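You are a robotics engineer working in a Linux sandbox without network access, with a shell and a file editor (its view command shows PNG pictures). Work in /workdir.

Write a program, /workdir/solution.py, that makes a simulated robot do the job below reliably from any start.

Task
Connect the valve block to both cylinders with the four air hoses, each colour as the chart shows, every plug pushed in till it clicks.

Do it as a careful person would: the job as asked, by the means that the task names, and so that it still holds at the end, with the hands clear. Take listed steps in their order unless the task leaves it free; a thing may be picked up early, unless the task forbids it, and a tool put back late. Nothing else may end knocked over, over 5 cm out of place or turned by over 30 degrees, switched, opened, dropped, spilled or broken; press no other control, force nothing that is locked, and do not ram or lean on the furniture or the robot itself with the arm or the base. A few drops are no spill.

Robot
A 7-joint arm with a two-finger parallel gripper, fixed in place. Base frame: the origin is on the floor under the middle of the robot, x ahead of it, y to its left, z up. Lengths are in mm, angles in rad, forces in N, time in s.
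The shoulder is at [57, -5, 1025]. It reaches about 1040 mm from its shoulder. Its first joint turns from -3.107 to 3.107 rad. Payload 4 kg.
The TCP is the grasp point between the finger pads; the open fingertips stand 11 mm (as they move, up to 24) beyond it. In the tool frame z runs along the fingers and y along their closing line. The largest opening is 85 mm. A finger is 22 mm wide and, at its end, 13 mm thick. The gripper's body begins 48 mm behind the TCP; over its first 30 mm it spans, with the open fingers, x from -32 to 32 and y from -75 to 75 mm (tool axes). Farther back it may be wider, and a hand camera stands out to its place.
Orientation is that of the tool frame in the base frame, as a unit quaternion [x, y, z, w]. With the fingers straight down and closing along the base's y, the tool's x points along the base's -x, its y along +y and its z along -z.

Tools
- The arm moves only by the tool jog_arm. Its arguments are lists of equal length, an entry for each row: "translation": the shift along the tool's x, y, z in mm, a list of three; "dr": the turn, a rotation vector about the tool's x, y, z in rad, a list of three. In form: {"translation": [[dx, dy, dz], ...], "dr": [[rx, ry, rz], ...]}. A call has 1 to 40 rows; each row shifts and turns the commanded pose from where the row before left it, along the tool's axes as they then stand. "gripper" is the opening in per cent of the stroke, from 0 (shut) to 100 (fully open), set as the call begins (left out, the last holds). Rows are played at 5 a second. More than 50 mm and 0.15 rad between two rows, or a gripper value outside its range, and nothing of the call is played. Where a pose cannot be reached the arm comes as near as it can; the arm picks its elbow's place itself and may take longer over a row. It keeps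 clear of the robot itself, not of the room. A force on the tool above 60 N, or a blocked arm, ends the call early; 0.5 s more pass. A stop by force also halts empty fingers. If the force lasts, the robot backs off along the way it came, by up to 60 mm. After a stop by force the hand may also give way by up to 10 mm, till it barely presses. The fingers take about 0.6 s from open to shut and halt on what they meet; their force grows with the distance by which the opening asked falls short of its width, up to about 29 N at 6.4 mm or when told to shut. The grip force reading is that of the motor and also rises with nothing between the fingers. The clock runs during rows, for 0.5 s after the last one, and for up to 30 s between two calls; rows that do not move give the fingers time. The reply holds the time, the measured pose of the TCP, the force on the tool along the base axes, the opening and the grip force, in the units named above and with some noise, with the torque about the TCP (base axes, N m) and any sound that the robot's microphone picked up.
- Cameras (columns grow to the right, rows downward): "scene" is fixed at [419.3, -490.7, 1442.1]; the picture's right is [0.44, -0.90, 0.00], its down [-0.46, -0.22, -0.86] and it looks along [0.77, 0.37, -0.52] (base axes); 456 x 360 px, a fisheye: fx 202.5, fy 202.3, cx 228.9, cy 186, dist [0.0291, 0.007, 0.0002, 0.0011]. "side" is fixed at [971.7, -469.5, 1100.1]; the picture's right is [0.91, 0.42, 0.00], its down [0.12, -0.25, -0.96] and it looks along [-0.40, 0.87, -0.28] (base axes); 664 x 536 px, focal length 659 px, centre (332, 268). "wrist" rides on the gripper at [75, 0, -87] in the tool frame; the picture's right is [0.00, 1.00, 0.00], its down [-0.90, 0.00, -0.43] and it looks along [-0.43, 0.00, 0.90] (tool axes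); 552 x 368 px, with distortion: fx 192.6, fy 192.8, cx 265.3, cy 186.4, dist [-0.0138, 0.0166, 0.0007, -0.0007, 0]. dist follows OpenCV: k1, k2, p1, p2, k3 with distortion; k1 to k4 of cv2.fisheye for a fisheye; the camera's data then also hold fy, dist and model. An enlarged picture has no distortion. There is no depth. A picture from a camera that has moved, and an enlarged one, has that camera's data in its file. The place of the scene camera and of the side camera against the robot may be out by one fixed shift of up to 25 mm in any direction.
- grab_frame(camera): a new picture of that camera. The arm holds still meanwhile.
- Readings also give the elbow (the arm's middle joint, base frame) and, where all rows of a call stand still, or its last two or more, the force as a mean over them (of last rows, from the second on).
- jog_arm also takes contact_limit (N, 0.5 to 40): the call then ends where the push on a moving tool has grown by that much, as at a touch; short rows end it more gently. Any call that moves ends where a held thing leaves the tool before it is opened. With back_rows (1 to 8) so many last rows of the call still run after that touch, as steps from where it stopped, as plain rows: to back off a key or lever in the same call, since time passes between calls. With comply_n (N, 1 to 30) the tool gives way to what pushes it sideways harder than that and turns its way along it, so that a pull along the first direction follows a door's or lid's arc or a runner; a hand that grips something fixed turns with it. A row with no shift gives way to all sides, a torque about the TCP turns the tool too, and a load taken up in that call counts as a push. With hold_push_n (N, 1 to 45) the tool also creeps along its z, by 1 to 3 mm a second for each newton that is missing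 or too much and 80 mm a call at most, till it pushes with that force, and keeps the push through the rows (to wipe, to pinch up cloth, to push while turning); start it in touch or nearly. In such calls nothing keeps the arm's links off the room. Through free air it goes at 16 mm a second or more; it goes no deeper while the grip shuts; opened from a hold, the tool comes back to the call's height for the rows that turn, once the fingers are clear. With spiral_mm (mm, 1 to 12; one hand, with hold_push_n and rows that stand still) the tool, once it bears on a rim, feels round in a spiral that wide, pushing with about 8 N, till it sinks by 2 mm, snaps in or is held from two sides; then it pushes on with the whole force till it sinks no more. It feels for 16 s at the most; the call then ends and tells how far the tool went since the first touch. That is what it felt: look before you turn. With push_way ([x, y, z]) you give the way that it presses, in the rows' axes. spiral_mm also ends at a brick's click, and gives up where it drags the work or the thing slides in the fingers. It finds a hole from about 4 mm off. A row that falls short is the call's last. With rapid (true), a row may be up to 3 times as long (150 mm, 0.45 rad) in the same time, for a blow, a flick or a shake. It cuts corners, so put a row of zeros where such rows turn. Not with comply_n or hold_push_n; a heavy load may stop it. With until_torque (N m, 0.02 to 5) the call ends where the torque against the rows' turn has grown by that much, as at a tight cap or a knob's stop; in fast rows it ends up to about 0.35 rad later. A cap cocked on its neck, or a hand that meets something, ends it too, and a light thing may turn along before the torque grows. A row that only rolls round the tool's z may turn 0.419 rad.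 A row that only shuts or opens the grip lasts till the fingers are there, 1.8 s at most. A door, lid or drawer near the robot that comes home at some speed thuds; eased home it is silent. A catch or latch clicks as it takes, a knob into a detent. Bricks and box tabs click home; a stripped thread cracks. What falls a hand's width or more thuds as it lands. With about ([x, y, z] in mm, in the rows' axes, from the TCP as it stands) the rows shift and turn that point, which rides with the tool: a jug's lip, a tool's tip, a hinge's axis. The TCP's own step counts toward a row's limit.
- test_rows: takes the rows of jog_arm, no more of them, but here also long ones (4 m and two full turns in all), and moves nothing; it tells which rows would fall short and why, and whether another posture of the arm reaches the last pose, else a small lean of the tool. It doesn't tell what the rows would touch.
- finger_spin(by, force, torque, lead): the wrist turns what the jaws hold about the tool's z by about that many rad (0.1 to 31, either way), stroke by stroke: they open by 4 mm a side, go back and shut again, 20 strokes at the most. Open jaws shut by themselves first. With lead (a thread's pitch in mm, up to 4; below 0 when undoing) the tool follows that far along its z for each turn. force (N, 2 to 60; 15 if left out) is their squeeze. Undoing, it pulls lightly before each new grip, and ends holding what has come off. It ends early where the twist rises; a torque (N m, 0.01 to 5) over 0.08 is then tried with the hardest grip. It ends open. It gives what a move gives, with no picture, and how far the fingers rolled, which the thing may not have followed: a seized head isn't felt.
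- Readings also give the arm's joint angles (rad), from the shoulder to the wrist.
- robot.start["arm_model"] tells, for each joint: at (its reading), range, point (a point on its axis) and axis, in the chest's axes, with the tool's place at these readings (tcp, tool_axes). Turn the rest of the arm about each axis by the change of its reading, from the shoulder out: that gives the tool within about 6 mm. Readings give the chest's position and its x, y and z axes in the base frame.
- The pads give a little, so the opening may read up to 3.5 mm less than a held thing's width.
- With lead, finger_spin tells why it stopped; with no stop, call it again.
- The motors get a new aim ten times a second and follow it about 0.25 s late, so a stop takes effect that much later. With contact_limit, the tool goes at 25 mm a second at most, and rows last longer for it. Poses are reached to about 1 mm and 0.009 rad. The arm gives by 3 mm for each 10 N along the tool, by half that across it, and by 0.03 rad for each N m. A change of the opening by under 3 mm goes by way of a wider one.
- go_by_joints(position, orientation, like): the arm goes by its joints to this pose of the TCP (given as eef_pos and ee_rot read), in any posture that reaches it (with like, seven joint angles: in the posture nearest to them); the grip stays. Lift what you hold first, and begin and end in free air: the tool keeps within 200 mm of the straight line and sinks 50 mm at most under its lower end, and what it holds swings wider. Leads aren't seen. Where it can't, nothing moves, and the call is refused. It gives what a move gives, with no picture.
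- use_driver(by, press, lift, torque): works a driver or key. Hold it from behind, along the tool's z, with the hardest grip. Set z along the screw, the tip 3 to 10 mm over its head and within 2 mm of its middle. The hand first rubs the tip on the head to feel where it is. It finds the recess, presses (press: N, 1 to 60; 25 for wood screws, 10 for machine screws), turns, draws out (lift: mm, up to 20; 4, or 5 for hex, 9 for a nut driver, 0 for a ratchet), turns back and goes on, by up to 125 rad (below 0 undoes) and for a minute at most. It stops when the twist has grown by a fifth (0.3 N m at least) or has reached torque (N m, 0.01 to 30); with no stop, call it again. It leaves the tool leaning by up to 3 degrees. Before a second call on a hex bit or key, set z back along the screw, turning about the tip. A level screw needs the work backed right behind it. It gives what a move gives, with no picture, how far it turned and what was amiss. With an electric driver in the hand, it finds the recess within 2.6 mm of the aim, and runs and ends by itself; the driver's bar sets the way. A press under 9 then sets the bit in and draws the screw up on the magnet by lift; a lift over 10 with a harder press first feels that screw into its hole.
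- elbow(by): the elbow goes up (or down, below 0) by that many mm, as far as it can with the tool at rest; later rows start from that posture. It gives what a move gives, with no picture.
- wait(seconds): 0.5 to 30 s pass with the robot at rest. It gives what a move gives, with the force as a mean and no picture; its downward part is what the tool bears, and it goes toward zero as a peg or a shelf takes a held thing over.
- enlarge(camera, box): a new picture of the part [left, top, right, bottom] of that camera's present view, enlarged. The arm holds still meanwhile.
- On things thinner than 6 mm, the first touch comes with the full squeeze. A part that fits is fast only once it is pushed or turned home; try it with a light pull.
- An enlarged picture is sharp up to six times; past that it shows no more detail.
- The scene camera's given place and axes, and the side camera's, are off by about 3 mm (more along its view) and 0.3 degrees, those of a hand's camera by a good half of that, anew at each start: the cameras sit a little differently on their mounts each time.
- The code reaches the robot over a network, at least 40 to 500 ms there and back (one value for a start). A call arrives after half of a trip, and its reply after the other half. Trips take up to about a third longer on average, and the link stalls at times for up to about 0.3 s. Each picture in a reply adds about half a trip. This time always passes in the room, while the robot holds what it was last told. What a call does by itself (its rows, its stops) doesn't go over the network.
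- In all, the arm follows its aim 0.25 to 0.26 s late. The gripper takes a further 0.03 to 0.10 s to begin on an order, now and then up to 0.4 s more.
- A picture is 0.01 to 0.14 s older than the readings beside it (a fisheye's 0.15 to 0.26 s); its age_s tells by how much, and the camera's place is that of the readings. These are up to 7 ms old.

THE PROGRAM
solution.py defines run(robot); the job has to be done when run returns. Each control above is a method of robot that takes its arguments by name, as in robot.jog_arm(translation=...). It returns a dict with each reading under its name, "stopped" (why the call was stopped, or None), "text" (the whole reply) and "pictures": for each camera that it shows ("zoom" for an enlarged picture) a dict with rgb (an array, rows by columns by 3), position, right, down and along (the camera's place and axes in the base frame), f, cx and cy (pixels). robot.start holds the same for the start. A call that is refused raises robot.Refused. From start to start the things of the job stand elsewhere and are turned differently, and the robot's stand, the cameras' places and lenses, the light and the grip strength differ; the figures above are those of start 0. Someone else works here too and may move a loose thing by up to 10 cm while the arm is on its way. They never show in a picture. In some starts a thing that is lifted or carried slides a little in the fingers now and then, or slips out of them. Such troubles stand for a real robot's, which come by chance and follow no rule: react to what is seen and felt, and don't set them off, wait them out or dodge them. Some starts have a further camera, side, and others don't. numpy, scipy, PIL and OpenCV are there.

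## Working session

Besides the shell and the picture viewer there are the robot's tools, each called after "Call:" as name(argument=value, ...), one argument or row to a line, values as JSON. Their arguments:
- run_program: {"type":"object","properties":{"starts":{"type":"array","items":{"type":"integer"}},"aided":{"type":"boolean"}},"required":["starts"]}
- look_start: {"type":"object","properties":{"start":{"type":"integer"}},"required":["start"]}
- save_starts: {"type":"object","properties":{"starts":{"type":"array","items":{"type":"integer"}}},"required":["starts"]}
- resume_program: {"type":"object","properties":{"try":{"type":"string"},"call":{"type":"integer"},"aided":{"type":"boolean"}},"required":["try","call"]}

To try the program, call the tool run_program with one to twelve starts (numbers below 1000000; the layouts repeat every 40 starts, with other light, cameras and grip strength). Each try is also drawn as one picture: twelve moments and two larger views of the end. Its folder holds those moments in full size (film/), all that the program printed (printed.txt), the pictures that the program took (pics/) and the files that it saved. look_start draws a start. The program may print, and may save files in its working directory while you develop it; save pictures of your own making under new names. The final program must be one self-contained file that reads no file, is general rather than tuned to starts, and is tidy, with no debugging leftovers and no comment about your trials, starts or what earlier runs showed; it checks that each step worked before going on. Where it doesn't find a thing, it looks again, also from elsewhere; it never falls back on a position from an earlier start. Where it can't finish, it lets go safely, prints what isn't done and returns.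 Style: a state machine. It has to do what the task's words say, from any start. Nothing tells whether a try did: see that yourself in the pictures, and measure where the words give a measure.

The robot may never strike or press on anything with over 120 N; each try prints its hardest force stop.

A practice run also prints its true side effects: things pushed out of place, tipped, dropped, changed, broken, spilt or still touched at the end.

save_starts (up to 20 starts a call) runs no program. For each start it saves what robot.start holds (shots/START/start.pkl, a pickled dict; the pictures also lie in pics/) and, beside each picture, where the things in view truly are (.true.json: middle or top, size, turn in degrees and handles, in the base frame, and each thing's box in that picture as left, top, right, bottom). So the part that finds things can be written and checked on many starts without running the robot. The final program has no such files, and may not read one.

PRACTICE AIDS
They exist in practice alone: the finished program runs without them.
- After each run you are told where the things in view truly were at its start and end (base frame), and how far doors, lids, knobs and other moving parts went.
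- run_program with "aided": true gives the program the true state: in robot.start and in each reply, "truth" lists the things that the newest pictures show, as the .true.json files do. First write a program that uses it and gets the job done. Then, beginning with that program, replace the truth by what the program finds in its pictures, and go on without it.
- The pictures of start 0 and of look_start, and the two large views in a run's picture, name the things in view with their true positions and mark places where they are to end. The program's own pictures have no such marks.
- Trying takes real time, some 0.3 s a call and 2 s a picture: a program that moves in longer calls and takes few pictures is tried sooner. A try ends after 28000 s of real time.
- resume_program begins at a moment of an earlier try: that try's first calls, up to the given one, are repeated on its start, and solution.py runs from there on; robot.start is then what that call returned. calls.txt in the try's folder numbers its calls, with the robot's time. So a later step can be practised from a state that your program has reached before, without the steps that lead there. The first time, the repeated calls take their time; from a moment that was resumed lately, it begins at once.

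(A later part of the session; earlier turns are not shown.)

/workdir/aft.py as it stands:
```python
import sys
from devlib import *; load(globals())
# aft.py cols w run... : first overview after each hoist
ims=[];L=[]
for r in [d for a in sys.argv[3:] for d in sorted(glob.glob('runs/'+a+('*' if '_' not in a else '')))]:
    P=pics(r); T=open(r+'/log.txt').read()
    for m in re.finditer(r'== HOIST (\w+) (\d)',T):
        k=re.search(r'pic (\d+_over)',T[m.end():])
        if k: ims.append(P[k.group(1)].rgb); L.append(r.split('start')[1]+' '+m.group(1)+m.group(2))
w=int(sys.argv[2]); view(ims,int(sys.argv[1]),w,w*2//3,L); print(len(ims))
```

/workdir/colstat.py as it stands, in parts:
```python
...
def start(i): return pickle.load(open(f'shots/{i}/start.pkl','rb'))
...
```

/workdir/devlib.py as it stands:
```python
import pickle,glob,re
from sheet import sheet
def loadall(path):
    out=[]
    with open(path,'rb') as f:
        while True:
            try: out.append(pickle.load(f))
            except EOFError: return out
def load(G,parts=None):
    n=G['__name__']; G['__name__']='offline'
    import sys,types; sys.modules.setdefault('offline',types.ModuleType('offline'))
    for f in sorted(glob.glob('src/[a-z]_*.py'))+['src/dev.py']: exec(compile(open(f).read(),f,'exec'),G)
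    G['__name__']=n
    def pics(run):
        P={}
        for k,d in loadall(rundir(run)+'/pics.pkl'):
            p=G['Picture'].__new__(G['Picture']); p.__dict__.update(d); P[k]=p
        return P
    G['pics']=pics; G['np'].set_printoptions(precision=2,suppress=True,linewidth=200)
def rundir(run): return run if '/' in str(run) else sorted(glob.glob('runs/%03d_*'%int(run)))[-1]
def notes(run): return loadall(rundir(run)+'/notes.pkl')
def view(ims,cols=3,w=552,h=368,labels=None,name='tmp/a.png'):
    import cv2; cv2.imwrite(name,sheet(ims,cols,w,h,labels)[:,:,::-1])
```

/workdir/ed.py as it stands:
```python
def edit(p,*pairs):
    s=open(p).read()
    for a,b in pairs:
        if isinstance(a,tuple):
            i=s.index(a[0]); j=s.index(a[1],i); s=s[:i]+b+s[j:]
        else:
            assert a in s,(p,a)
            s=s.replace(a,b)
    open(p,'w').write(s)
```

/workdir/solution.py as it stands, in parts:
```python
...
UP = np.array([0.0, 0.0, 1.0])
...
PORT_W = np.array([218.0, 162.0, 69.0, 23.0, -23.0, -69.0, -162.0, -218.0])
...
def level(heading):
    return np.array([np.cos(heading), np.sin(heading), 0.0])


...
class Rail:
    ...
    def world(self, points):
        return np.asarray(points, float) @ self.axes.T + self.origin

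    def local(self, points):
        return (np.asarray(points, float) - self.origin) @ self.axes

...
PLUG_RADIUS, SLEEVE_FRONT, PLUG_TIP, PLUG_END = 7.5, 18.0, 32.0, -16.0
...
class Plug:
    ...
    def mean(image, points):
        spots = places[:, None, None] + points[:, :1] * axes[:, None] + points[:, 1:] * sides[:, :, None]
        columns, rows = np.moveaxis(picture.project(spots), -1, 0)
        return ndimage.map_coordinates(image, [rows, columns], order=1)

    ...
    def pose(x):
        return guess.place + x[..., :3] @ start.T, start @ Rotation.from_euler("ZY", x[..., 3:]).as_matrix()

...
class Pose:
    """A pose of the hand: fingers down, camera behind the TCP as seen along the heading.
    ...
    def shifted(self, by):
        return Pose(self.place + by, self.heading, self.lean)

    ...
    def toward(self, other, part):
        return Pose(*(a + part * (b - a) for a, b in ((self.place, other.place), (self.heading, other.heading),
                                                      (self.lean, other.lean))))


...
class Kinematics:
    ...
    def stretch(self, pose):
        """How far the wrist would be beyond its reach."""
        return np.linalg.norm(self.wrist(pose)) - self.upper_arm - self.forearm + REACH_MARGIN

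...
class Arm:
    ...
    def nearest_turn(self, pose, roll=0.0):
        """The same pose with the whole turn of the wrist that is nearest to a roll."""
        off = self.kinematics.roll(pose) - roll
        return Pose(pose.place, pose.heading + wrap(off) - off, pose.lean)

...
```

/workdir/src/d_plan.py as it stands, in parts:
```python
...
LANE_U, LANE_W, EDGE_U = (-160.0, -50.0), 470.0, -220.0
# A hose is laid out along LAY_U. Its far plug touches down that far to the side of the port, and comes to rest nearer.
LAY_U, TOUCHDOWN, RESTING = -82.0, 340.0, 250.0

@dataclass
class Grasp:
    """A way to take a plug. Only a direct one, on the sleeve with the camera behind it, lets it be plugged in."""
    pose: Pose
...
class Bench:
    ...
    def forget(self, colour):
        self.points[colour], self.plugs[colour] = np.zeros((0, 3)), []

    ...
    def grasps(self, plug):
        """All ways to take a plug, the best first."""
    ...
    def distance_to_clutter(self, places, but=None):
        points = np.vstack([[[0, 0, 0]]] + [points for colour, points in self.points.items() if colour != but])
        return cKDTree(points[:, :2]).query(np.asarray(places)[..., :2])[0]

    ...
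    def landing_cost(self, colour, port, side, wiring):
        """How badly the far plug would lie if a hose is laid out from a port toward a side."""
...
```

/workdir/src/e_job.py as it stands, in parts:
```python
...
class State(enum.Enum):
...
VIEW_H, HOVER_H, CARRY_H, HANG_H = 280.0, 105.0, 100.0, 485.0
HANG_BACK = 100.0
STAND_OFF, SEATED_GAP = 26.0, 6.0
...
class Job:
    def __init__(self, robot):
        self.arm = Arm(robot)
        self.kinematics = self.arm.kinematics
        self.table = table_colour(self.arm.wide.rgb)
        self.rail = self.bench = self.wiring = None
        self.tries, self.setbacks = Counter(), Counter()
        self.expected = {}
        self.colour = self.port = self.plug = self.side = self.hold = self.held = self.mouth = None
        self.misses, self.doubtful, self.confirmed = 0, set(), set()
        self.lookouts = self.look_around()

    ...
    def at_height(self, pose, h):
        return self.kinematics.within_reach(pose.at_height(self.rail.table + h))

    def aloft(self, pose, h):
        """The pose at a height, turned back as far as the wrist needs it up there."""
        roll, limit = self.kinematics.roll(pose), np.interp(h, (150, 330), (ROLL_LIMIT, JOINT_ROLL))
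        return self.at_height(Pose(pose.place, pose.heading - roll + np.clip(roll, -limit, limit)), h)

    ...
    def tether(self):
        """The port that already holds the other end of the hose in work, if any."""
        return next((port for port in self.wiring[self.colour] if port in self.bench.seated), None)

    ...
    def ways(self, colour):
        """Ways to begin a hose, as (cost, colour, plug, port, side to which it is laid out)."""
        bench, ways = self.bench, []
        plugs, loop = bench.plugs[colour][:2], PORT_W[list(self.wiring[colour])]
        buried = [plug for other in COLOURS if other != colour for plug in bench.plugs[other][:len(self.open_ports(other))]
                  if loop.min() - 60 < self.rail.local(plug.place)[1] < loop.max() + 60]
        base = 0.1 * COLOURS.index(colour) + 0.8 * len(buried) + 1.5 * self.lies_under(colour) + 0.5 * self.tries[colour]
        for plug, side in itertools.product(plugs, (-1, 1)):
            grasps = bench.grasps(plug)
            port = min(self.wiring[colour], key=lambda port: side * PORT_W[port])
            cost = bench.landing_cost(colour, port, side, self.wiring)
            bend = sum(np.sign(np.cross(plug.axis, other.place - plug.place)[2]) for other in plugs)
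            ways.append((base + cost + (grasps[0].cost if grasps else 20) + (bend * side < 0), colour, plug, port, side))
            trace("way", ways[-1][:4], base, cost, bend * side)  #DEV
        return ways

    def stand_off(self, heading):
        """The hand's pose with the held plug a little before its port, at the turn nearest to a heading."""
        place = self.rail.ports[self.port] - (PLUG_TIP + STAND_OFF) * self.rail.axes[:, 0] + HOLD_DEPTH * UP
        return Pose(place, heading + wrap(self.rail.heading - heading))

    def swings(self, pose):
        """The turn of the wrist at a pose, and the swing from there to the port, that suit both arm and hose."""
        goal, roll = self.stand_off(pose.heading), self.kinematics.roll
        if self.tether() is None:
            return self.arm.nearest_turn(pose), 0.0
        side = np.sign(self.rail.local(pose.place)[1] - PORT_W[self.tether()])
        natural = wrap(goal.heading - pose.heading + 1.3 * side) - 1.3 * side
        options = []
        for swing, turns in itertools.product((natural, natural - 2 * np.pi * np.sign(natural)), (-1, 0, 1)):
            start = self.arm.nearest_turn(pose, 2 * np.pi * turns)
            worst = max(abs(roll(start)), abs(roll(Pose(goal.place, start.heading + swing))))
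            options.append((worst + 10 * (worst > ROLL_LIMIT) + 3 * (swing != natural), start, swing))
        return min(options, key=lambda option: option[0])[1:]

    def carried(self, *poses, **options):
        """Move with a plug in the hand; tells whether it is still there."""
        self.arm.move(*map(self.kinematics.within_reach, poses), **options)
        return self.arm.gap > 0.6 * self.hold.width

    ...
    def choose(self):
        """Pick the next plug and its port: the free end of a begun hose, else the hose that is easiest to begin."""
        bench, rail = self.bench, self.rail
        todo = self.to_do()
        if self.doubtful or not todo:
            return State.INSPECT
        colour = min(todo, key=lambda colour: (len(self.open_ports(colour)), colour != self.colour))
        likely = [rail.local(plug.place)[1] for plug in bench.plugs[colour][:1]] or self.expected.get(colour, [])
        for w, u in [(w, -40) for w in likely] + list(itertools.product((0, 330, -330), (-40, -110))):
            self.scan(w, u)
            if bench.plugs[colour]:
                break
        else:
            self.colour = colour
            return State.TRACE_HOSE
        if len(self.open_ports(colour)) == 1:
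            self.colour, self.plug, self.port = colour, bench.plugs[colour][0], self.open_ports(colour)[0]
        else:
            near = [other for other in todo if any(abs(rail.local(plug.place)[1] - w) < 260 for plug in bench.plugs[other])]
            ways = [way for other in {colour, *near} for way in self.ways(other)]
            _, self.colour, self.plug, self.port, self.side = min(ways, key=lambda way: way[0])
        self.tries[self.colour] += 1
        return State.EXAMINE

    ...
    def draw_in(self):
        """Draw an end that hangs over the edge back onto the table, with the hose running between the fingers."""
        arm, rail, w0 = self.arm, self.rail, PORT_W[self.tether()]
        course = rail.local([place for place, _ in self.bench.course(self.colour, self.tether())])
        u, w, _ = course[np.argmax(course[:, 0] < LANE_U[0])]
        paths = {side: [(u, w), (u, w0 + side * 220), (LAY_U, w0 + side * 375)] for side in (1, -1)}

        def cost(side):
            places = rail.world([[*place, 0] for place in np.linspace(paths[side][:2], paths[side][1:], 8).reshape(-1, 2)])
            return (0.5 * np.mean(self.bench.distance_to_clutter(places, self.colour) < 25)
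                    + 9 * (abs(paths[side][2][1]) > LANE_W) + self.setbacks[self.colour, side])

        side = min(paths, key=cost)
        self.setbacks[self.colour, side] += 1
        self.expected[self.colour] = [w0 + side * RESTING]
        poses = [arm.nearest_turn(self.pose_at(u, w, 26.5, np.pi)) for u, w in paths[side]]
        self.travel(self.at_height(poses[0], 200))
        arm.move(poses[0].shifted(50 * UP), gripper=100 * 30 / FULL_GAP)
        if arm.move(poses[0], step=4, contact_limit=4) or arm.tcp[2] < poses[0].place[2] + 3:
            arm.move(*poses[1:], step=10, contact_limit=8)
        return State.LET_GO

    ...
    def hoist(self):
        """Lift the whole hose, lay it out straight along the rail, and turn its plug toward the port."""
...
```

View /workdir/tmp/a.png

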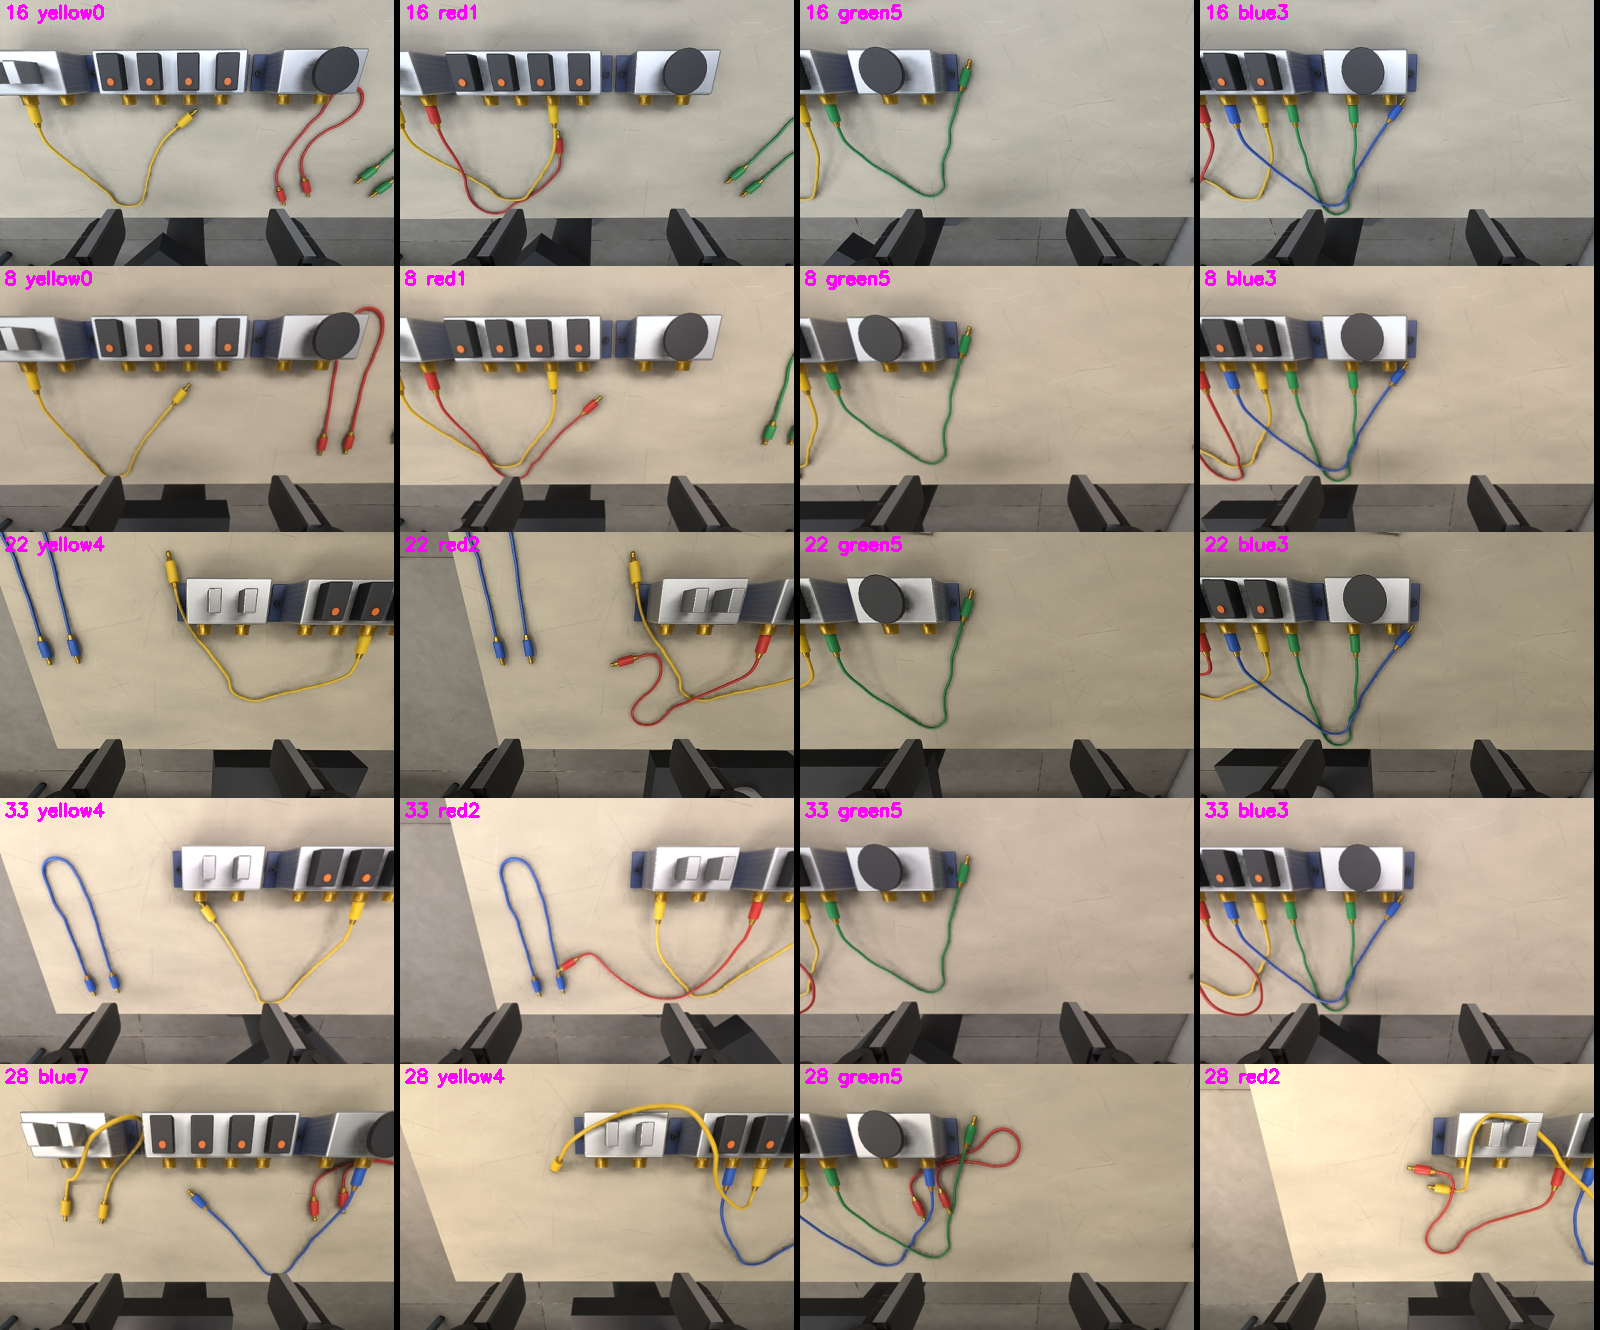

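```bash
cd /workdir && sed -n '/    def hoist/,/    def carry/p;/    def landing_cost/,/^def covered/p;/    def ways/,/    def stand_off/p' runs/015_start0/solution.py; grep -n "^VIEW_H\|^HANG\|^LAY\|^TRAIL\|^LANE" runs/015_start0/solution.py; cat land.py; python3 land.py 015 | cut -c1-160
```

```text
    def ways(self, colour):
        """Ways to begin a hose, as (cost, colour, plug, port, landing)."""
        bench, ways = self.bench, []
        plugs, loop = bench.plugs[colour][:2], PORT_W[list(self.wiring[colour])]
        buried = [plug for other in COLOURS if other != colour for plug in bench.plugs[other][:len(self.open_ports(other))]
                  if loop.min() - 60 < self.rail.local(plug.place)[1] < loop.max() + 60]
        base = 0.1 * COLOURS.index(colour) + 0.8 * len(buried) + 1.5 * self.lies_under(colour) + 0.5 * self.tries[colour]
        for plug, side in itertools.product(plugs, (-1, 1)):
            grasps = bench.grasps(plug)
            port = min(self.wiring[colour], key=lambda port: side * PORT_W[port])
            cost, *landing = bench.landing(colour, port, side, self.wiring)
            bend = sum(np.sign(np.cross(plug.axis, other.place - plug.place)[2]) for other in plugs)
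            ways.append((base + cost + (grasps[0].cost if grasps else 20) + WRONG * (bend * side < 0), colour, plug, port, landing))
            trace("way", ways[-1][:4], base, cost, bend * side)  #DEV
        return ways

    def stand_off(self, heading):
    def hoist(self):
        """Lift the whole hose, turn it toward the rail, and lay it out straight with its far plug at the landing."""
        arm, rail = self.arm, self.rail
        start = arm.pose
        goal = self.stand_off(start.heading + self.swings(start)[1])
        u, w, _ = rail.local(start.place + 70 * level(start.heading))
        high = self.aloft(Pose(rail.world([np.clip(u, -140, -40), np.clip(w, -420, 420), 0]), start.heading), HANG_H)
        touchdown, end = self.landing
        heading = self.aloft(Pose(touchdown, goal.heading), HANG_H).heading
        over = self.aloft(Pose(touchdown + HANG_BACK * level(heading), heading), HANG_H)
        self.bench.forget(self.colour)
        self.expected[self.colour] = [w]
        if not self.carried(start.shifted(30 * UP), start.toward(high, 0.3).at_height(rail.table + 150), high, step=20):
            return State.LET_GO
        self.expected[self.colour] = [rail.local(end)[1]]
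        if not self.carried(*(self.aloft(high.toward(over, part), HANG_H) for part in (0.25, 0.5, 0.75, 1)), step=18, turn=0.1, rest=4):
            return State.LET_GO
        arc = [self.aloft(over.toward(goal, np.sin(angle)), 100 + 340 * np.cos(angle)) for angle in np.linspace(0, np.pi / 2, 7)]
        return State.AIM if self.carried(*arc, step=18) else State.LET_GO

    def carry(self):
683:LANE_U, LANE_W = (-160.0, -50.0), 470.0
877:VIEW_H, HOVER_H, HANG_H = 280.0, 105.0, 485.0
878:HANG_BACK = 85.0
import sys,re,glob,numpy as np
W=[218,162,69,23,-23,-69,-162,-218]
rows=[]
for r in [d for a in sys.argv[1:] for d in sorted(glob.glob('runs/'+a+'*'))]:
    L=open(r+'/log.txt').read().split('\n'); 
    for i,l in enumerate(L):
        if l.startswith('== HOIST'):
            col,port=l.split()[2:]; port=int(port)
            mv=[x for x in L[i+1:i+8]]; mv=mv[:next((k for k,x in enumerate(mv) if x.startswith('==')),9)]
            hi=[x for x in mv if ' 485.0]' in x]
            if len(hi)<2: continue
            P=lambda x:[float(v) for v in re.search(r'P\(\[(.*?)\] (\S+)',x).group(1).split()]+[float(re.search(r'P\(\[(.*?)\] (\S+)',x).group(2))]
            o=P(hi[-1]); h0=P(hi[0])[3]
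            nxt=next((x for x in L[i+1:] if x.startswith(('fit','== PUT','MISS'))),'')
            if not nxt.startswith('fit '+col): continue
            m=re.findall(r'\(\[(.*?)\] h(\S+)',nxt)[1]; u,w,_=map(float,m[0].split()); hd=float(m[1])
            s=np.sign(o[1]-W[port]); way=[x for x in L[max(0,i-60):i] if x.startswith('way (') and ' %s %s('%(col,col) in x and x.split(')')[1].strip()==str(port)]
            best=min(way,key=lambda x:float(x.split()[1][1:])) if way else '? 0'
            rows.append((abs(o[1]-W[port]),'%s %s%d side %+d plan %3.0f u%4.0f hd %4.0f turn %4.0f bend %s-> dw %4.0f u %4.0f hd %4.0f'%(r[5:].replace('start',''),col[0],port,s,abs(o[1]-W[port]),o[0],((o[3]+180)%360-180)*s,(o[3]-h0)*s,best.split()[-1],(w-W[port])*s,u,hd*s)))
for _,x in sorted(rows): print(x)
015_18 g5 side -1 plan 280 u -40 hd   -0 turn  189 bend 1.00-> dw  238 u  -95 hd   56
015_21 g5 side -1 plan 280 u -20 hd   -0 turn  175 bend -1.00-> dw  121 u  -80 hd   62
015_7 g5 side -1 plan 280 u -20 hd   -0 turn  200 bend 1.00-> dw  180 u  -80 hd   36
015_21 y4 side +1 plan 317 u -42 hd   45 turn -131 bend 1.00-> dw  197 u  -76 hd   41
015_0 g5 side -1 plan 340 u -40 hd   -0 turn  152 bend 1.00-> dw  228 u  -68 hd   46
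015_12 y4 side +1 plan 340 u -20 hd    0 turn  206 bend 1.00-> dw   62 u -118 hd   17
015_6 r2 side +1 plan 340 u -40 hd    0 turn  211 bend 1.00-> dw  222 u  -85 hd   49
015_18 r2 side +1 plan 360 u  -0 hd    0 turn  226 bend -1.00-> dw  104 u  -80 hd   55
015_7 r2 side +1 plan 360 u -20 hd    0 turn  174 bend 1.00-> dw  182 u -116 hd   52
015_12 g5 side -1 plan 367 u -32 hd   54 turn -285 bend 1.00-> dw  197 u -104 hd   49
015_0 b3 side -1 plan 380 u -20 hd   -0 turn  157 bend 1.00-> dw  253 u  -84 hd   49
015_10 b3 side -1 plan 380 u -40 hd   -0 turn  168 bend 1.00-> dw  248 u  -99 hd   54
015_10 g5 side -1 plan 380 u -20 hd   -0 turn  196 bend 1.00-> dw  227 u  -79 hd   48
015_10 r2 side +1 plan 380 u -40 hd    0 turn  150 bend 1.00-> dw  266 u -208 hd  150
015_14 b3 side -1 plan 380 u -40 hd   -0 turn  215 bend 1.00-> dw  242 u  -87 hd   56
015_14 g5 side -1 plan 380 u -20 hd   -0 turn  185 bend -1.00-> dw  119 u  -74 hd   60
015_21 b3 side -1 plan 380 u -40 hd   -0 turn  179 bend 1.00-> dw  244 u -108 hd   58
015_24 b3 side -1 plan 380 u -40 hd   -0 turn  217 bend 1.00-> dw  237 u  -82 hd   52
015_24 g5 side -1 plan 380 u -20 hd   -0 turn  134 bend 1.00-> dw  105 u  -86 hd   67
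015_28 g5 side -1 plan 380 u -20 hd   -0 turn  177 bend 1.00-> dw  235 u  -91 hd   52
015_7 b3 side -1 plan 380 u -40 hd   -0 turn  171 bend 1.00-> dw  240 u -128 hd   63
015_9 b3 side -1 plan 380 u -40 hd   -0 turn  191 bend 1.00-> dw  252 u -106 hd   57
015_9 g5 side -1 plan 380 u  -0 hd   -0 turn  183 bend 1.00-> dw  233 u  -96 hd   53
015_10 y0 side -1 plan 395 u -40 hd   43 turn -108 bend 1.00-> dw  222 u  -73 hd   45
015_28 b7 side +1 plan 405 u -53 hd   36 turn -107 bend 1.00-> dw  232 u  -66 hd   44
015_33 y0 side -1 plan 417 u -48 hd   29 turn -115 bend 1.00-> dw  220 u -164 hd   70
015_18 y0 side -1 plan 431 u -37 hd   40 turn -115 bend -1.00-> dw  158 u -119 hd  108
015_12 r1 side -1 plan 432 u -58 hd   41 turn   27 bend 1.00-> dw  152 u -164 hd   65
015_7 y0 side -1 plan 440 u -45 hd   48 turn -157 bend 1.00-> dw  246 u -116 hd   70
015_24 y0 side -1 plan 440 u -45 hd   48 turn -128 bend 1.00-> dw  225 u -130 hd   61
015_0 y0 side -1 plan 440 u -45 hd   48 turn -134 bend 1.00-> dw  213 u  -82 hd   48
015_21 r1 side -1 plan 442 u -67 hd   49 turn -129 bend 1.00-> dw  139 u -128 hd   26
015_6 g6 side +1 plan 442 u -47 hd   50 turn -112 bend 1.00-> dw  300 u -130 hd   72
015_33 b3 side -1 plan 444 u -29 hd   52 turn -119 bend 1.00-> dw  247 u -103 hd   56
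015_0 r1 side -1 plan 445 u -51 hd   53 turn -113 bend 1.00-> dw  200 u  -84 hd   42
015_24 r1 side -1 plan 445 u -51 hd   53 turn -158 bend 1.00-> dw  228 u -102 hd   54
015_12 b3 side -1 plan 446 u -31 hd   53 turn -119 bend 1.00-> dw  229 u -121 hd   59
015_14 y4 side +1 plan 449 u -56 hd   58 turn -117 bend 1.00-> dw  158 u -127 hd   37
015_6 b3 side -1 plan 450 u -36 hd   57 turn -142 bend 1.00-> dw  244 u  -90 hd   52
015_18 b3 side -1 plan 451 u -79 hd   60 turn -101 bend 1.00-> dw  253 u -104 hd   57
015_33 g5 side -1 plan 453 u -61 hd   61 turn -109 bend 1.00-> dw  209 u -136 hd   60
015_6 y4 side +1 plan 453 u -62 hd   62 turn -124 bend 1.00-> dw  121 u -134 hd   36
015_9 y4 side +1 plan 457 u -69 hd   68 turn -112 bend 1.00-> dw   74 u -132 hd   24
015_14 r1 side -1 plan 458 u -91 hd   70 turn -176 bend 1.00-> dw  162 u -132 hd   33
015_28 r2 side +1 plan 459 u -73 hd   71 turn -134 bend 1.00-> dw  200 u  -93 hd  105
015_9 r2 side +1 plan 461 u -80 hd   76 turn -141 bend 1.00-> dw  257 u -212 hd  149
```

```bash
cd /workdir && python3 aft.py 6 300 015_start0 015_start6 015_start7 015_start9 015_start10 015_start12 015_start14 015_start18 015_start21 015_start24
```

```text
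43
```

View /workdir/tmp/a.png

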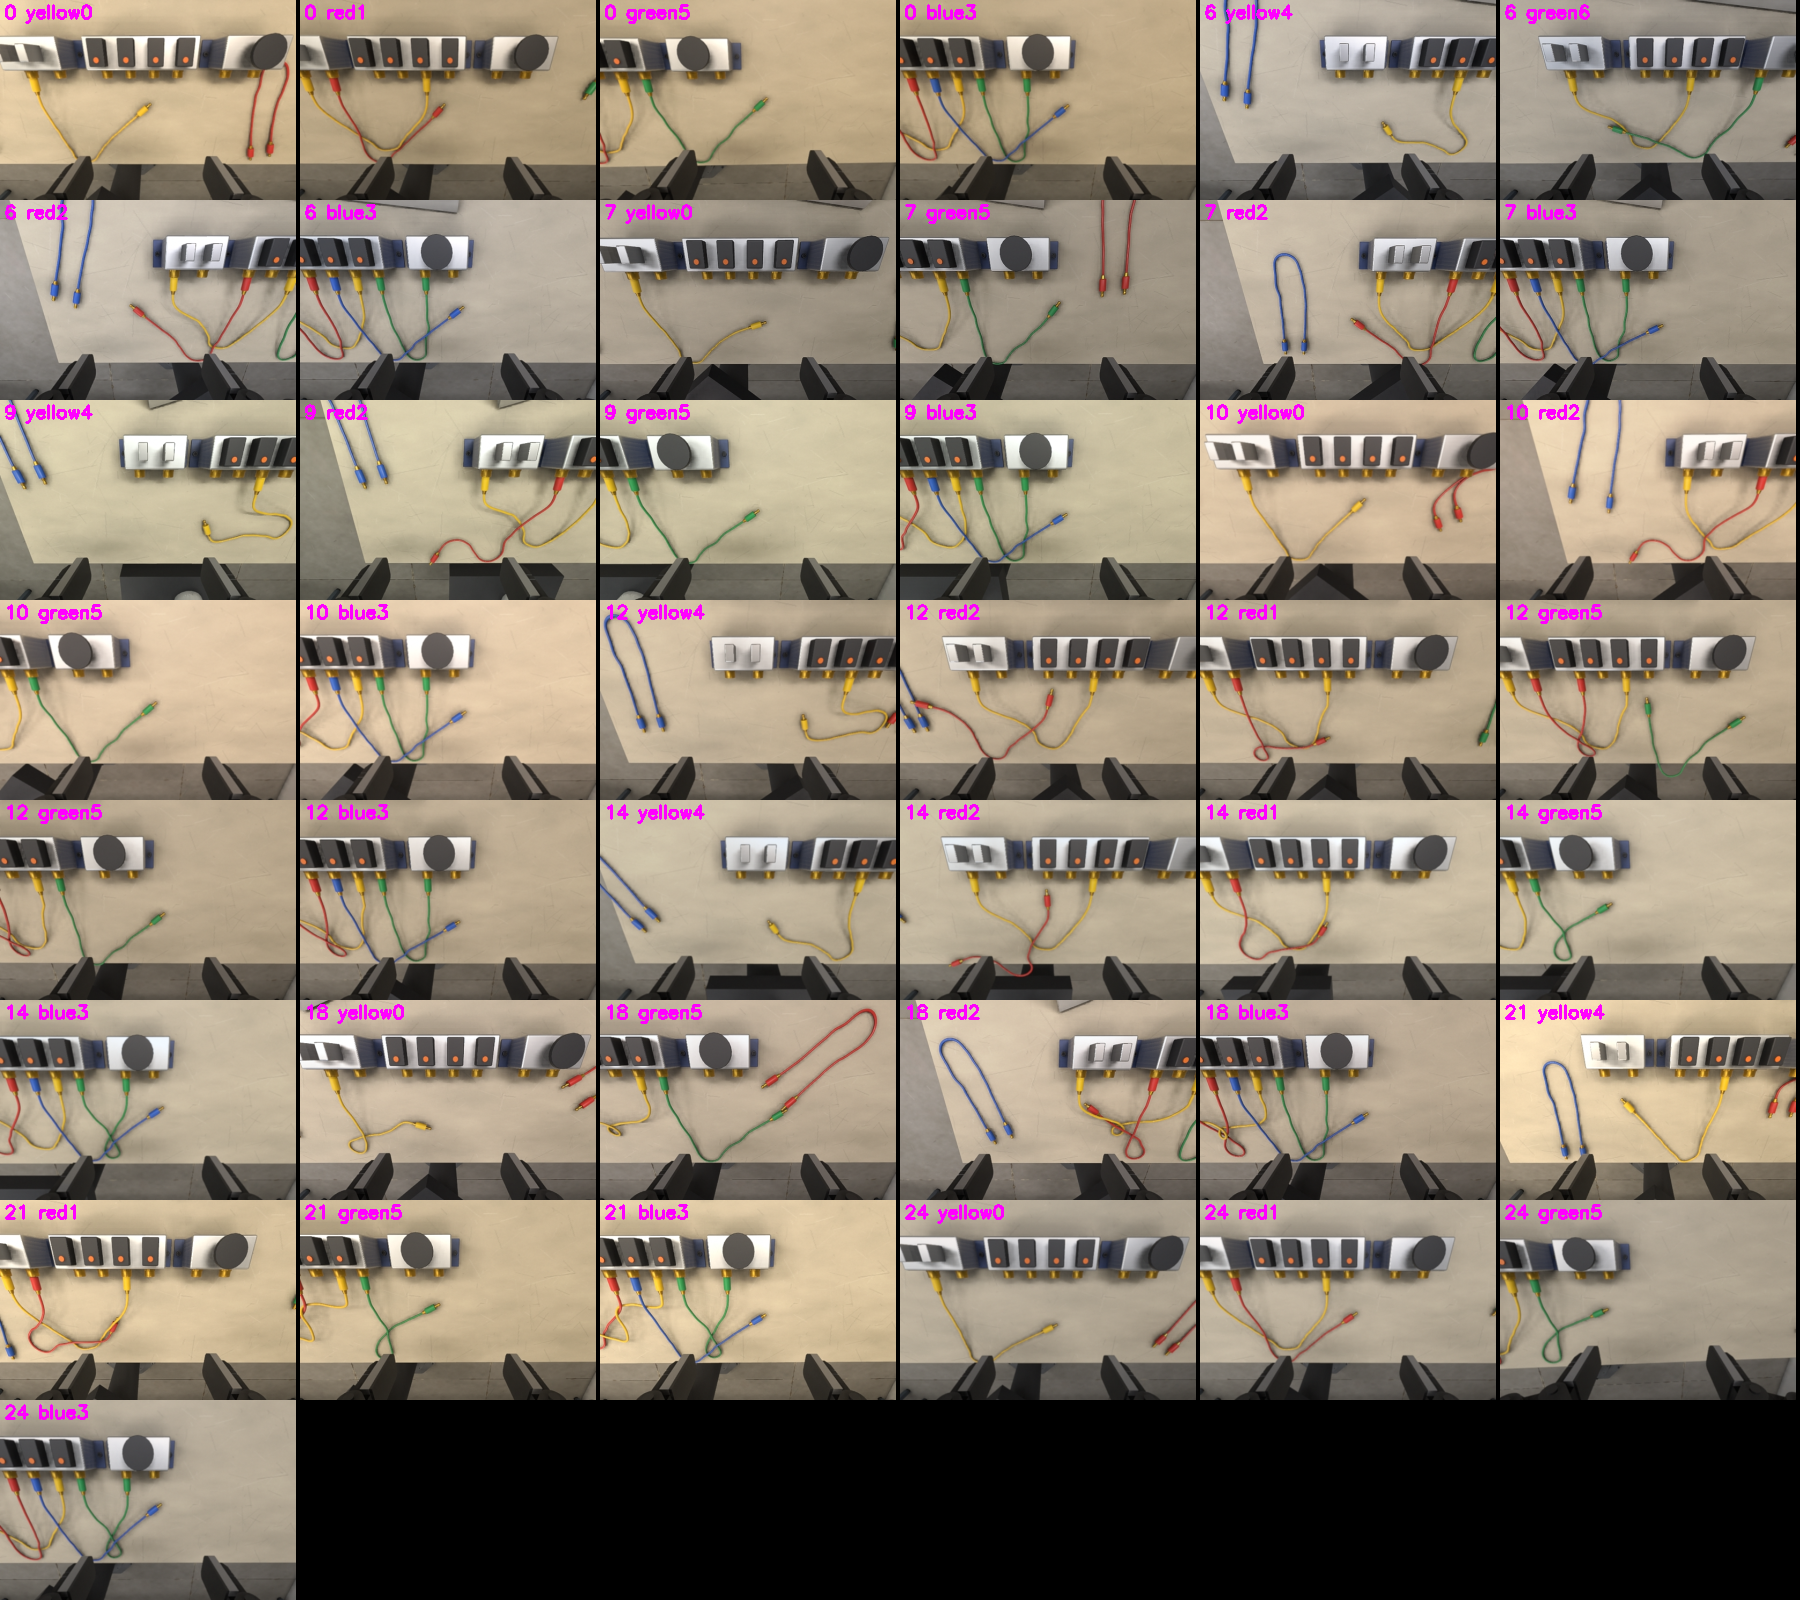

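```bash
cd /workdir && sed -n '/    def landing/,/^def covered/p' runs/015_start0/solution.py; grep -n "WRONG\|TRAIL" runs/015_start0/solution.py; sed -n '/    def swings/,/    def carried/p' runs/015_start0/solution.py; sed -n '/    def choose/,/    def examine/p' runs/015_start0/solution.py; python3 ls.py -a 015_start14 015_start9 015_start10 | cut -c1-150
```

```text
    def landing(self, colour, port, side, wiring):
        """Where the far plug is to touch down while the near one goes to a port, as (cost, place, where it ends up)."""
        loops = [PORT_W[list(ports)] for ports in wiring.values() if all(p in self.seated for p in ports)]
        strands = np.ravel([0.7 * loop + 0.3 * loop.mean() for loop in loops])
        options = []
        for u, distance in itertools.product((-105, -85, -125), range(380, 259, -20)):
            first, last = PORT_W[port] + side * distance * np.array([1, DRAGGED_TO])
            place, end = self.rail.world([[u, first, PLUG_RADIUS], [u, last, PLUG_RADIUS]])
            cost = (380 - distance) / 200 + abs(u + 105) / 200 + np.sum(np.maximum(80 - np.abs(strands - last), 0)) / 25
            cost += np.maximum(70 - self.distance_to_clutter([place, end], colour), 0) @ [0.02, 0.05]
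            cost += max(abs(first) - LANE_W + 20, 0) / 10 + max(self.kinematics.stretch(Pose(end, 0)) + 60, 0) / 10
            options.append((cost, place, end))
        return min(options, key=lambda option: option[0])


def covered(points, plug, margin):
987:            ways.append((base + cost + (grasps[0].cost if grasps else 20) + WRONG * (bend * side < 0), colour, plug, port, landing))
1339:WRONG = 0.3
    def swings(self, pose):
        """The turn of the wrist at a pose, and the swing from there to the port, that suit both arm and hose."""
        goal, roll = self.stand_off(pose.heading), self.kinematics.roll
        tether = self.tether()
        side = 0 if tether is None else np.sign(self.rail.local(pose.place)[1] - PORT_W[tether])
        natural = wrap(goal.heading - pose.heading + 1.3 * side) - 1.3 * side
        options = []
        for swing, turns in itertools.product((natural, natural - 2 * np.pi * np.sign(natural)), (-1, 0, 1)):
            start = self.arm.nearest_turn(pose, 2 * np.pi * turns)
            worst = max(abs(roll(start)), abs(roll(Pose(goal.place, start.heading + swing))))
            options.append((worst + 10 * (worst > ROLL_LIMIT) + 3 * abs(side) * (swing != natural), start, swing))
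        return min(options, key=lambda option: option[0])[1:]

    def carried(self, *poses, **options):
    def choose(self):
        """Pick the next plug and its port: the free end of a begun hose, else the hose that is easiest to begin."""
        bench, rail = self.bench, self.rail
        todo = self.to_do()
        if self.doubtful or not todo:
            return State.INSPECT
        colour = min(todo, key=lambda colour: (len(self.open_ports(colour)), colour != self.colour))
        likely = [rail.local(plug.place)[1] for plug in bench.plugs[colour][:1]] or self.expected.get(colour, [])
        for w, u in [(w, -40) for w in likely] + list(itertools.product((0, 330, -330), (-40, -110))):
            self.scan(w, u)
            if bench.plugs[colour]:
                break
        else:
            self.tries[colour] += 4
            return State.CHOOSE
        if len(self.open_ports(colour)) == 1:
            self.colour, self.plug, self.port = colour, bench.plugs[colour][0], self.open_ports(colour)[0]
        else:
            near = [other for other in todo if any(abs(rail.local(plug.place)[1] - w) < 260 for plug in bench.plugs[other])]
            ways = [way for other in {colour, *near} for way in self.ways(other)]
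            _, self.colour, self.plug, self.port, self.landing = min(ways, key=lambda way: way[0])
        self.tries[self.colour] += 1
        return State.EXAMINE

    def examine(self):
# 015_start14 t 688 10 tries
   t37 y4 [-84.3 269.8 6.7] h175 s-1 m0.11 g29/15 c0.00 H ok16.2
   t101 y0 [-126.8 135.5 7.1] h37 s-1 m0.11 g29/15 c0.00 C ok15.8
   t159 r2 [-127.9 -221.1 5.1] h-162 s1 m0.11 g29/15 c0.00 H !PUT_DOWN held [-1.8 0.1 16.6] [-98.8 0.2 -15.2] 0.19 !stop
   t226 r1 [-227.7 322.8 6.7] h114 s-2 m0.10 g29/15 c0.00 H ok14.8
   t305 r2 [-132.3 0.2 5.4] h-33 s-2 m0.13 g24/15 c2.70 .touch !SHIFT P([-153.3 -21.0 28.1] -33 l0.00)
   t342 r2 [-153.6 -19.9 6.1] h-38 s0 m0.12 g29/15 c0.00 C ok15.7
   t399 g5 [-7.7 -462.8 6.1] h-175 s0 m0.09 g29/15 c0.13 l0.02 H ok16.0
   t473 g6 [-74.5 -187.6 6.3] h-60 s0 m0.11 g29/15 c0.00 C ok15.6
   t530 b3 [-82.8 440.2 5.9] h-145 s-0 m0.13 g29/15 c0.00 H ok14.8
   t605 b7 [-86.8 -218.5 8.5] h-56 s-3 m0.13 g29/15 c0.00 C ok14.4
   t664 I 0:-1 1:-2 2:-2 3:-1 4:-1 5:-1 6:-1 7:-1
# 015_start9 t 614 9 tries
   t53 y4 [-49.3 230.2 7.9] h-180 s-1 m0.10 g29/15 c0.70 !SHIFT P([-88.3 230.6 24.4] 0 l0.00)
   t84 y4 [-88.5 229.8 8.5] h180 s-1 m0.09 g29/15 c0.00 H ok15.3
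   t148 y0 [-132.1 50.9 8.7] h24 s-1 m0.10 g29/15 c0.00 C ok14.7
   t204 r2 [-148.2 -213.3 7.6] h-143 s-0 m0.10 g29/15 c0.00 H ok15.2
   t280 r1 [-211.6 326.1 8.4] h149 s-2 m0.09 g29/15 c0.00 C ok15.9
   t332 g5 [-162.9 -444.4 6.7] h-177 s1 m0.09 g29/15 c0.00 H ok14.2
   t404 g6 [-96.0 -302.0 6.6] h-53 s0 m0.10 g29/15 c0.00 C ok13.9
   t466 b3 [11.7 434.3 7.2] h-168 s-1 m0.11 g29/15 c0.00 .touch H ok14.2
   t536 b7 [-105.5 -228.9 10.1] h-57 s-4 m0.12 g29/15 c0.00 C ok13.6
   t592 I 0:-1 1:-0 2:-1 3:-2 4:-1 5:-1 6:-1 7:-1
# 015_start10 t 572 8 tries
   t48 y0 [-153.5 319.4 8.9] h-151 s-1 m0.11 g29/15 c0.00 H ok16.2
   t105 y4 [-72.6 -4.0 6.6] h-45 s0 m0.11 g29/15 c0.00 C ok16.3
   t157 r2 [-107.6 -206.7 5.8] h-150 s1 m0.11 g29/15 c0.00 H ok17.4
   t230 r1 [-207.6 334.7 7.0] h150 s-0 m0.10 g29/15 c0.00 C ok16.9
   t288 g5 [10.5 -483.2 6.1] h-164 s1 m0.09 g29/15 c0.13 l0.02 H ok15.7
   t359 g6 [-79.1 -295.9 6.5] h-48 s0 m0.11 g29/15 c0.00 C ok14.6
   t418 b3 [-56.3 385.9 6.6] h168 s0 m0.12 g29/15 c0.00 H ok16.3
   t491 b7 [-99.3 -224.8 8.4] h-54 s-3 m0.13 g29/15 c0.00 C ok13.9
   t551 I 0:-2 1:-2 2:-2 3:-2 4:-2 5:-1 6:-1 7:-1
```

```bash
cd /workdir && grep -n -B1 "^DRAGGED_TO" runs/015_start0/solution.py; python3 - <<'E'
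from ed import edit
edit('src/d_plan.py',
(('# A hose is laid out along LAY_U','\n\n@dataclass'),'''# A hose's far plug is let down near LAY_U; it is then dragged to that part of its distance from the port.
LAY_U, DRAGGED_TO = -105.0, 0.62
'''),
(('    def landing_cost','\n\ndef covered'),'''    def landing(self, colour, port, side, wiring):
        """Where the far plug is to touch down while the near one goes to a port, as (cost, place, where it ends up)."""
        loops = [PORT_W[list(ports)] for ports in wiring.values() if all(p in self.seated for p in ports)]
        strands = np.ravel([0.7 * loop + 0.3 * loop.mean() for loop in loops])
        options = []
        for off, distance in itertools.product((0, 20, -20), range(380, 259, -20)):
            first, last = PORT_W[port] + side * distance * np.array([1, DRAGGED_TO])
            place, end = self.rail.world([[LAY_U + off, first, PLUG_RADIUS], [LAY_U + off, last, PLUG_RADIUS]])
            cost = (380 - distance + abs(off)) / 200 + np.sum(np.maximum(80 - np.abs(strands - last), 0)) / 25
            cost += np.maximum(70 - self.distance_to_clutter([place, end], colour), 0) @ [0.02, 0.05]
            cost += max(abs(first) - LANE_W + 20, 0) / 10 + max(self.kinematics.stretch(Pose(end, 0)) + 60, 0) / 10
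            options.append((cost, place, end))
        return min(options, key=lambda option: option[0])
'''))
edit('src/e_job.py',
('HANG_BACK = 100.0','HANG_BACK = 85.0'),
('self.plug = self.side = self.hold','self.plug = self.landing = self.hold'),
('(cost, colour, plug, port, side to which it is laid out)','(cost, colour, plug, port, landing of the far plug)'),
('''            cost = bench.landing_cost(colour, port, side, self.wiring)
''','''            cost, *landing = bench.landing(colour, port, side, self.wiring)
'''),
('''            ways.append((base + cost + (grasps[0].cost if grasps else 20) + (bend * side < 0), colour, plug, port, side))
''','''            cost += base + (grasps[0].cost if grasps else 20) + 0.5 * (bend * side < 0)
            ways.append((cost, colour, plug, port, landing))
'''),
('self.port, self.side = min','self.port, self.landing = min'),
('''        if self.tether() is None:
            return self.arm.nearest_turn(pose), 0.0
        side = np.sign(self.rail.local(pose.place)[1] - PORT_W[self.tether()])
''','''        tether = self.tether()
        side = 0 if tether is None else np.sign(self.rail.local(pose.place)[1] - PORT_W[tether])
'''),
('3 * (swing != natural), start','3 * abs(side) * (swing != natural), start'),
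('''[w0 + side * RESTING]
        poses''','''[paths[side][2][1]]
        poses'''),
(('    def hoist','    def carry'),'''    def hoist(self):
        """Lift the whole hose, turn it toward the rail, and lay it out with its far plug at the landing."""
        arm, rail = self.arm, self.rail
        start, (touchdown, end) = arm.pose, self.landing
        goal = self.stand_off(start.heading + self.swings(start)[1])
        u, w, _ = rail.local(start.place + 70 * level(start.heading))
        high = self.aloft(Pose(rail.world([np.clip(u, -140, -40), np.clip(w, -420, 420), 0]), start.heading), HANG_H)
        heading = self.aloft(Pose(touchdown, goal.heading), HANG_H).heading
        over = self.aloft(Pose(touchdown + HANG_BACK * level(heading), heading), HANG_H)
        across = [self.aloft(high.toward(over, part), HANG_H) for part in (0.25, 0.5, 0.75, 1)]
        down = [self.aloft(over.toward(goal, np.sin(angle)), CARRY_H + 340 * np.cos(angle))
                for angle in np.linspace(0, np.pi / 2, 7)]
        self.bench.forget(self.colour)
        self.expected[self.colour] = [w]
        if not self.carried(start.shifted(30 * UP), start.toward(high, 0.3).at_height(rail.table + 150), high, step=20):
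            return State.LET_GO
        self.expected[self.colour] = [rail.local(end)[1]]
        if self.carried(*across, step=18, turn=0.1, rest=4) and self.carried(*down, step=18):
            return State.AIM
        return State.LET_GO

'''))
E
grep -n "RESTING\|TOUCHDOWN\|self.side" src/*.py; python3 ls.py -a 023_start28 | head -12 | cut -c1-170; grep -n "t55\|== SHIFT" -A8 runs/023_start28/log.txt | cut -c1-190 | head -40
```

```text
684-# A hose that is laid out drags its far plug along, to this part of its distance from the port.
685:DRAGGED_TO = 0.6
# 023_start28 t 1363 30 tries
   t55 y4 [-44.2 242.9 7.1] h156 s0 m0.10 g29/15 c0.70 !SHIFT P([-82.4 259.8 24.2] -24 l0.00) !stop
   t92 y4 [-75.1 248.9 8.6] h167 s11 m0.10 g29/15 c0.70 !SHIFT P([-74.8 289.1 23.8] -13 l0.00) !stop
   t140 y4 [-70.5 285.9 7.3] h158 s10 m0.10 g21/7 c1.60 !SHIFT P([-100.1 297.5 29.2] -202 l0.00)
   t183 y4 [-69.3 285.1 7.6] h159 s9 m0.10 g29/15 c0.70 !SHIFT P([-70.0 284.1 26.4] -21 l0.00)
   t219 b7 [3.0 436.6 7.7] h144 s-0 m0.12 g29/15 c0.00 l0.10 H ok13.2
   t300 b3 [-61.5 21.5 7.8] h46 s0 m0.11 g29/15 c0.00 l0.10 C ok14.7
   t363 y4 [-64.9 260.7 8.9] h164 s5 m0.09 g21/7 c1.60 !SHIFT P([-114.7 271.1 27.5] -196 l0.00)
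   t403 y4 [-80.0 258.6 8.4] h168 s-0 m0.11 g29/15 c0.00 l0.10 H ok13.2
   t466 y0 [4.6 287.4 25.2] h138 s-53 m0.07 g29/15 c0.70 !SHIFT P([-35.3 307.1 23.4] -42 l0.00) !stop
   t525 y0 [-26.7 305.7 22.9] h146 s-46 m0.08 g29/15 c0.00 C !stop !PUT_DOWN held [0.9 -0.8 16.9] [-99.6 -1.1 8.4] 0.21 !stop
   t568 y0 [-39.6 236.5 14.3] h79 s-21 m0.09
70:== SHIFT yellow 4
71-shift P([-82.4 259.8 24.2] -24 l0.00)
72-  86 move P([-82.4 259.8 52.2] -24 l0.00) {'contact_limit': 8} err[-1.4 0.5 0.3] F[-0.1 -0.5 -0.1] gap 14.7 q3 -0.8 q7 1.46 
73-  89 move P([-82.4 259.8 24.2] -24 l0.00) {'contact_limit': 3} err[-1.2 -0.1 -0.1] F[-0.6 0.3 -0.4] gap 14.7 q3 -0.7 q7 1.41 stopped in row 10: the force on the tool changed by as much as
74-== LET_GO yellow 4
75-  90 move P([-83.7 259.7 24.1] -24 l0.00) {'gripper': 30.23529411764706} err[0.0 0.0 0.0] F[0.2 -0.2 0.1] gap 25.8 q3 -0.7 q7 1.41 
76-  92 move P([-83.7 259.7 69.1] -24 l0.00)  err[0.4 0.7 -0.4] F[0.3 -0.5 0.2] gap 25.8 q3 -0.8 q7 1.49 
77-== CHOOSE yellow 4
78-  93 move P([-83.7 259.7 200.0] -24 l0.00)  err[-1.3 -1.3 0.2] F[0.3 0.1 -1.3] gap 25.8 q3 -1.1 q7 1.70 
--
116:== SHIFT yellow 4
117-shift P([-74.8 289.1 23.8] -13 l0.00)
118-  134 move P([-74.8 289.1 51.8] -13 l0.00) {'contact_limit': 8} err[-0.7 1.0 -0.5] F[0.2 -0.4 0.4] gap 14.8 q3 -0.6 q7 1.80 
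119-  137 move P([-74.8 289.1 23.8] -13 l0.00) {'contact_limit': 3} err[1.1 0.2 0.6] F[0.1 0.5 1.4] gap 14.8 q3 -0.6 q7 1.76 stopped in row 10: the force on the tool changed by as much as wa
120-== LET_GO yellow 4
121-  138 move P([-73.7 289.3 24.4] -13 l0.00) {'gripper': 30.352941176470587} err[0.0 0.0 -0.1] F[0.1 0.0 0.2] gap 25.4 q3 -0.6 q7 1.76 
122-  140 move P([-73.7 289.3 69.4] -13 l0.00)  err[-2.7 -0.2 -0.8] F[0.6 0.2 1.1] gap 25.4 q3 -0.6 q7 1.82 
123-== CHOOSE yellow 4
124-  141 move P([-73.7 289.3 200.0] -13 l0.00)  err[-1.3 -3.9 1.4] F[1.0 0.5 -0.9] gap 25.4 q3 -0.8 q7 2.00 
--
161:== SHIFT yellow 4
162-shift P([-100.1 297.5 29.2] -202 l0.00)
163-  177 move P([-100.1 297.5 57.2] -202 l0.00) {'contact_limit': 8} err[-0.4 -0.3 0.5] F[0.7 0.8 0.3] gap 7.1 q3 0.0 q7 -0.92 
164-  180 move P([-100.1 297.5 29.2] -202 l0.00) {'contact_limit': 3} err[0.3 -0.5 0.1] F[-0.2 -0.1 -0.3] gap 7.1 q3 0.0 q7 -0.92 
165-== LET_GO yellow 4
166-  182 move P([-100.1 297.5 29.2] -202 l0.00) {'gripper': 21.294117647058826} err[0.4 -0.4 0.4] F[-0.2 0.0 -0.2] gap 18.0 q3 0.0 q7 -0.92 
167-  183 move P([-100.1 297.5 74.2] -202 l0.00)  err[1.9 -0.8 1.9] F[0.6 -0.4 -0.1] gap 18.0 q3 0.0 q7 -0.92 
168-== CHOOSE yellow 4
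169-  185 move P([-100.1 297.5 200.0] -202 l0.00)  err[-1.1 -0.1 -0.1] F[-0.3 1.1 0.5] gap 18.0 q3 0.1 q7 -0.94 
--
203:== SHIFT yellow 4
204-shift P([-70.0 284.1 26.4] -21 l0.00)
205-  213 move P([-70.0 284.1 54.4] -21 l0.00) {'contact_limit': 8} err[0.0 0.5 -1.6] F[0.4 0.1 -0.2] gap 14.8 q3 -0.6 q7 1.67 
206-  216 move P([-70.0 284.1 26.4] -21 l0.00) {'contact_limit': 3} err[-0.8 -0.5 0.7] F[1.0 -0.4 0.0] gap 14.8 q3 -0.6 q7 1.64 
207-== LET_GO yellow 4
208-  218 move P([-70.0 284.1 26.4] -21 l0.00) {'gripper': 30.352941176470587} err[-0.8 -0.5 0.8] F[0.0 -0.1 -0.0] gap 25.8 q3 -0.6 q7 1.64 
209-  219 move P([-70.0 284.1 71.4] -21 l0.00)  err[-1.7 0.1 -0.8] F[0.7 0.7 -0.2] gap 25.8 q3 -0.6 q7 1.70 
210-== CHOOSE yellow 4
211-  221 move P([-70.0 284.1 200.0] -21 l0.00)  err[-2.1 1.6 -0.1] F[-0.1 0.1 -0.3] gap 25.8 q3 -0.8 q7 1.85 
--
```

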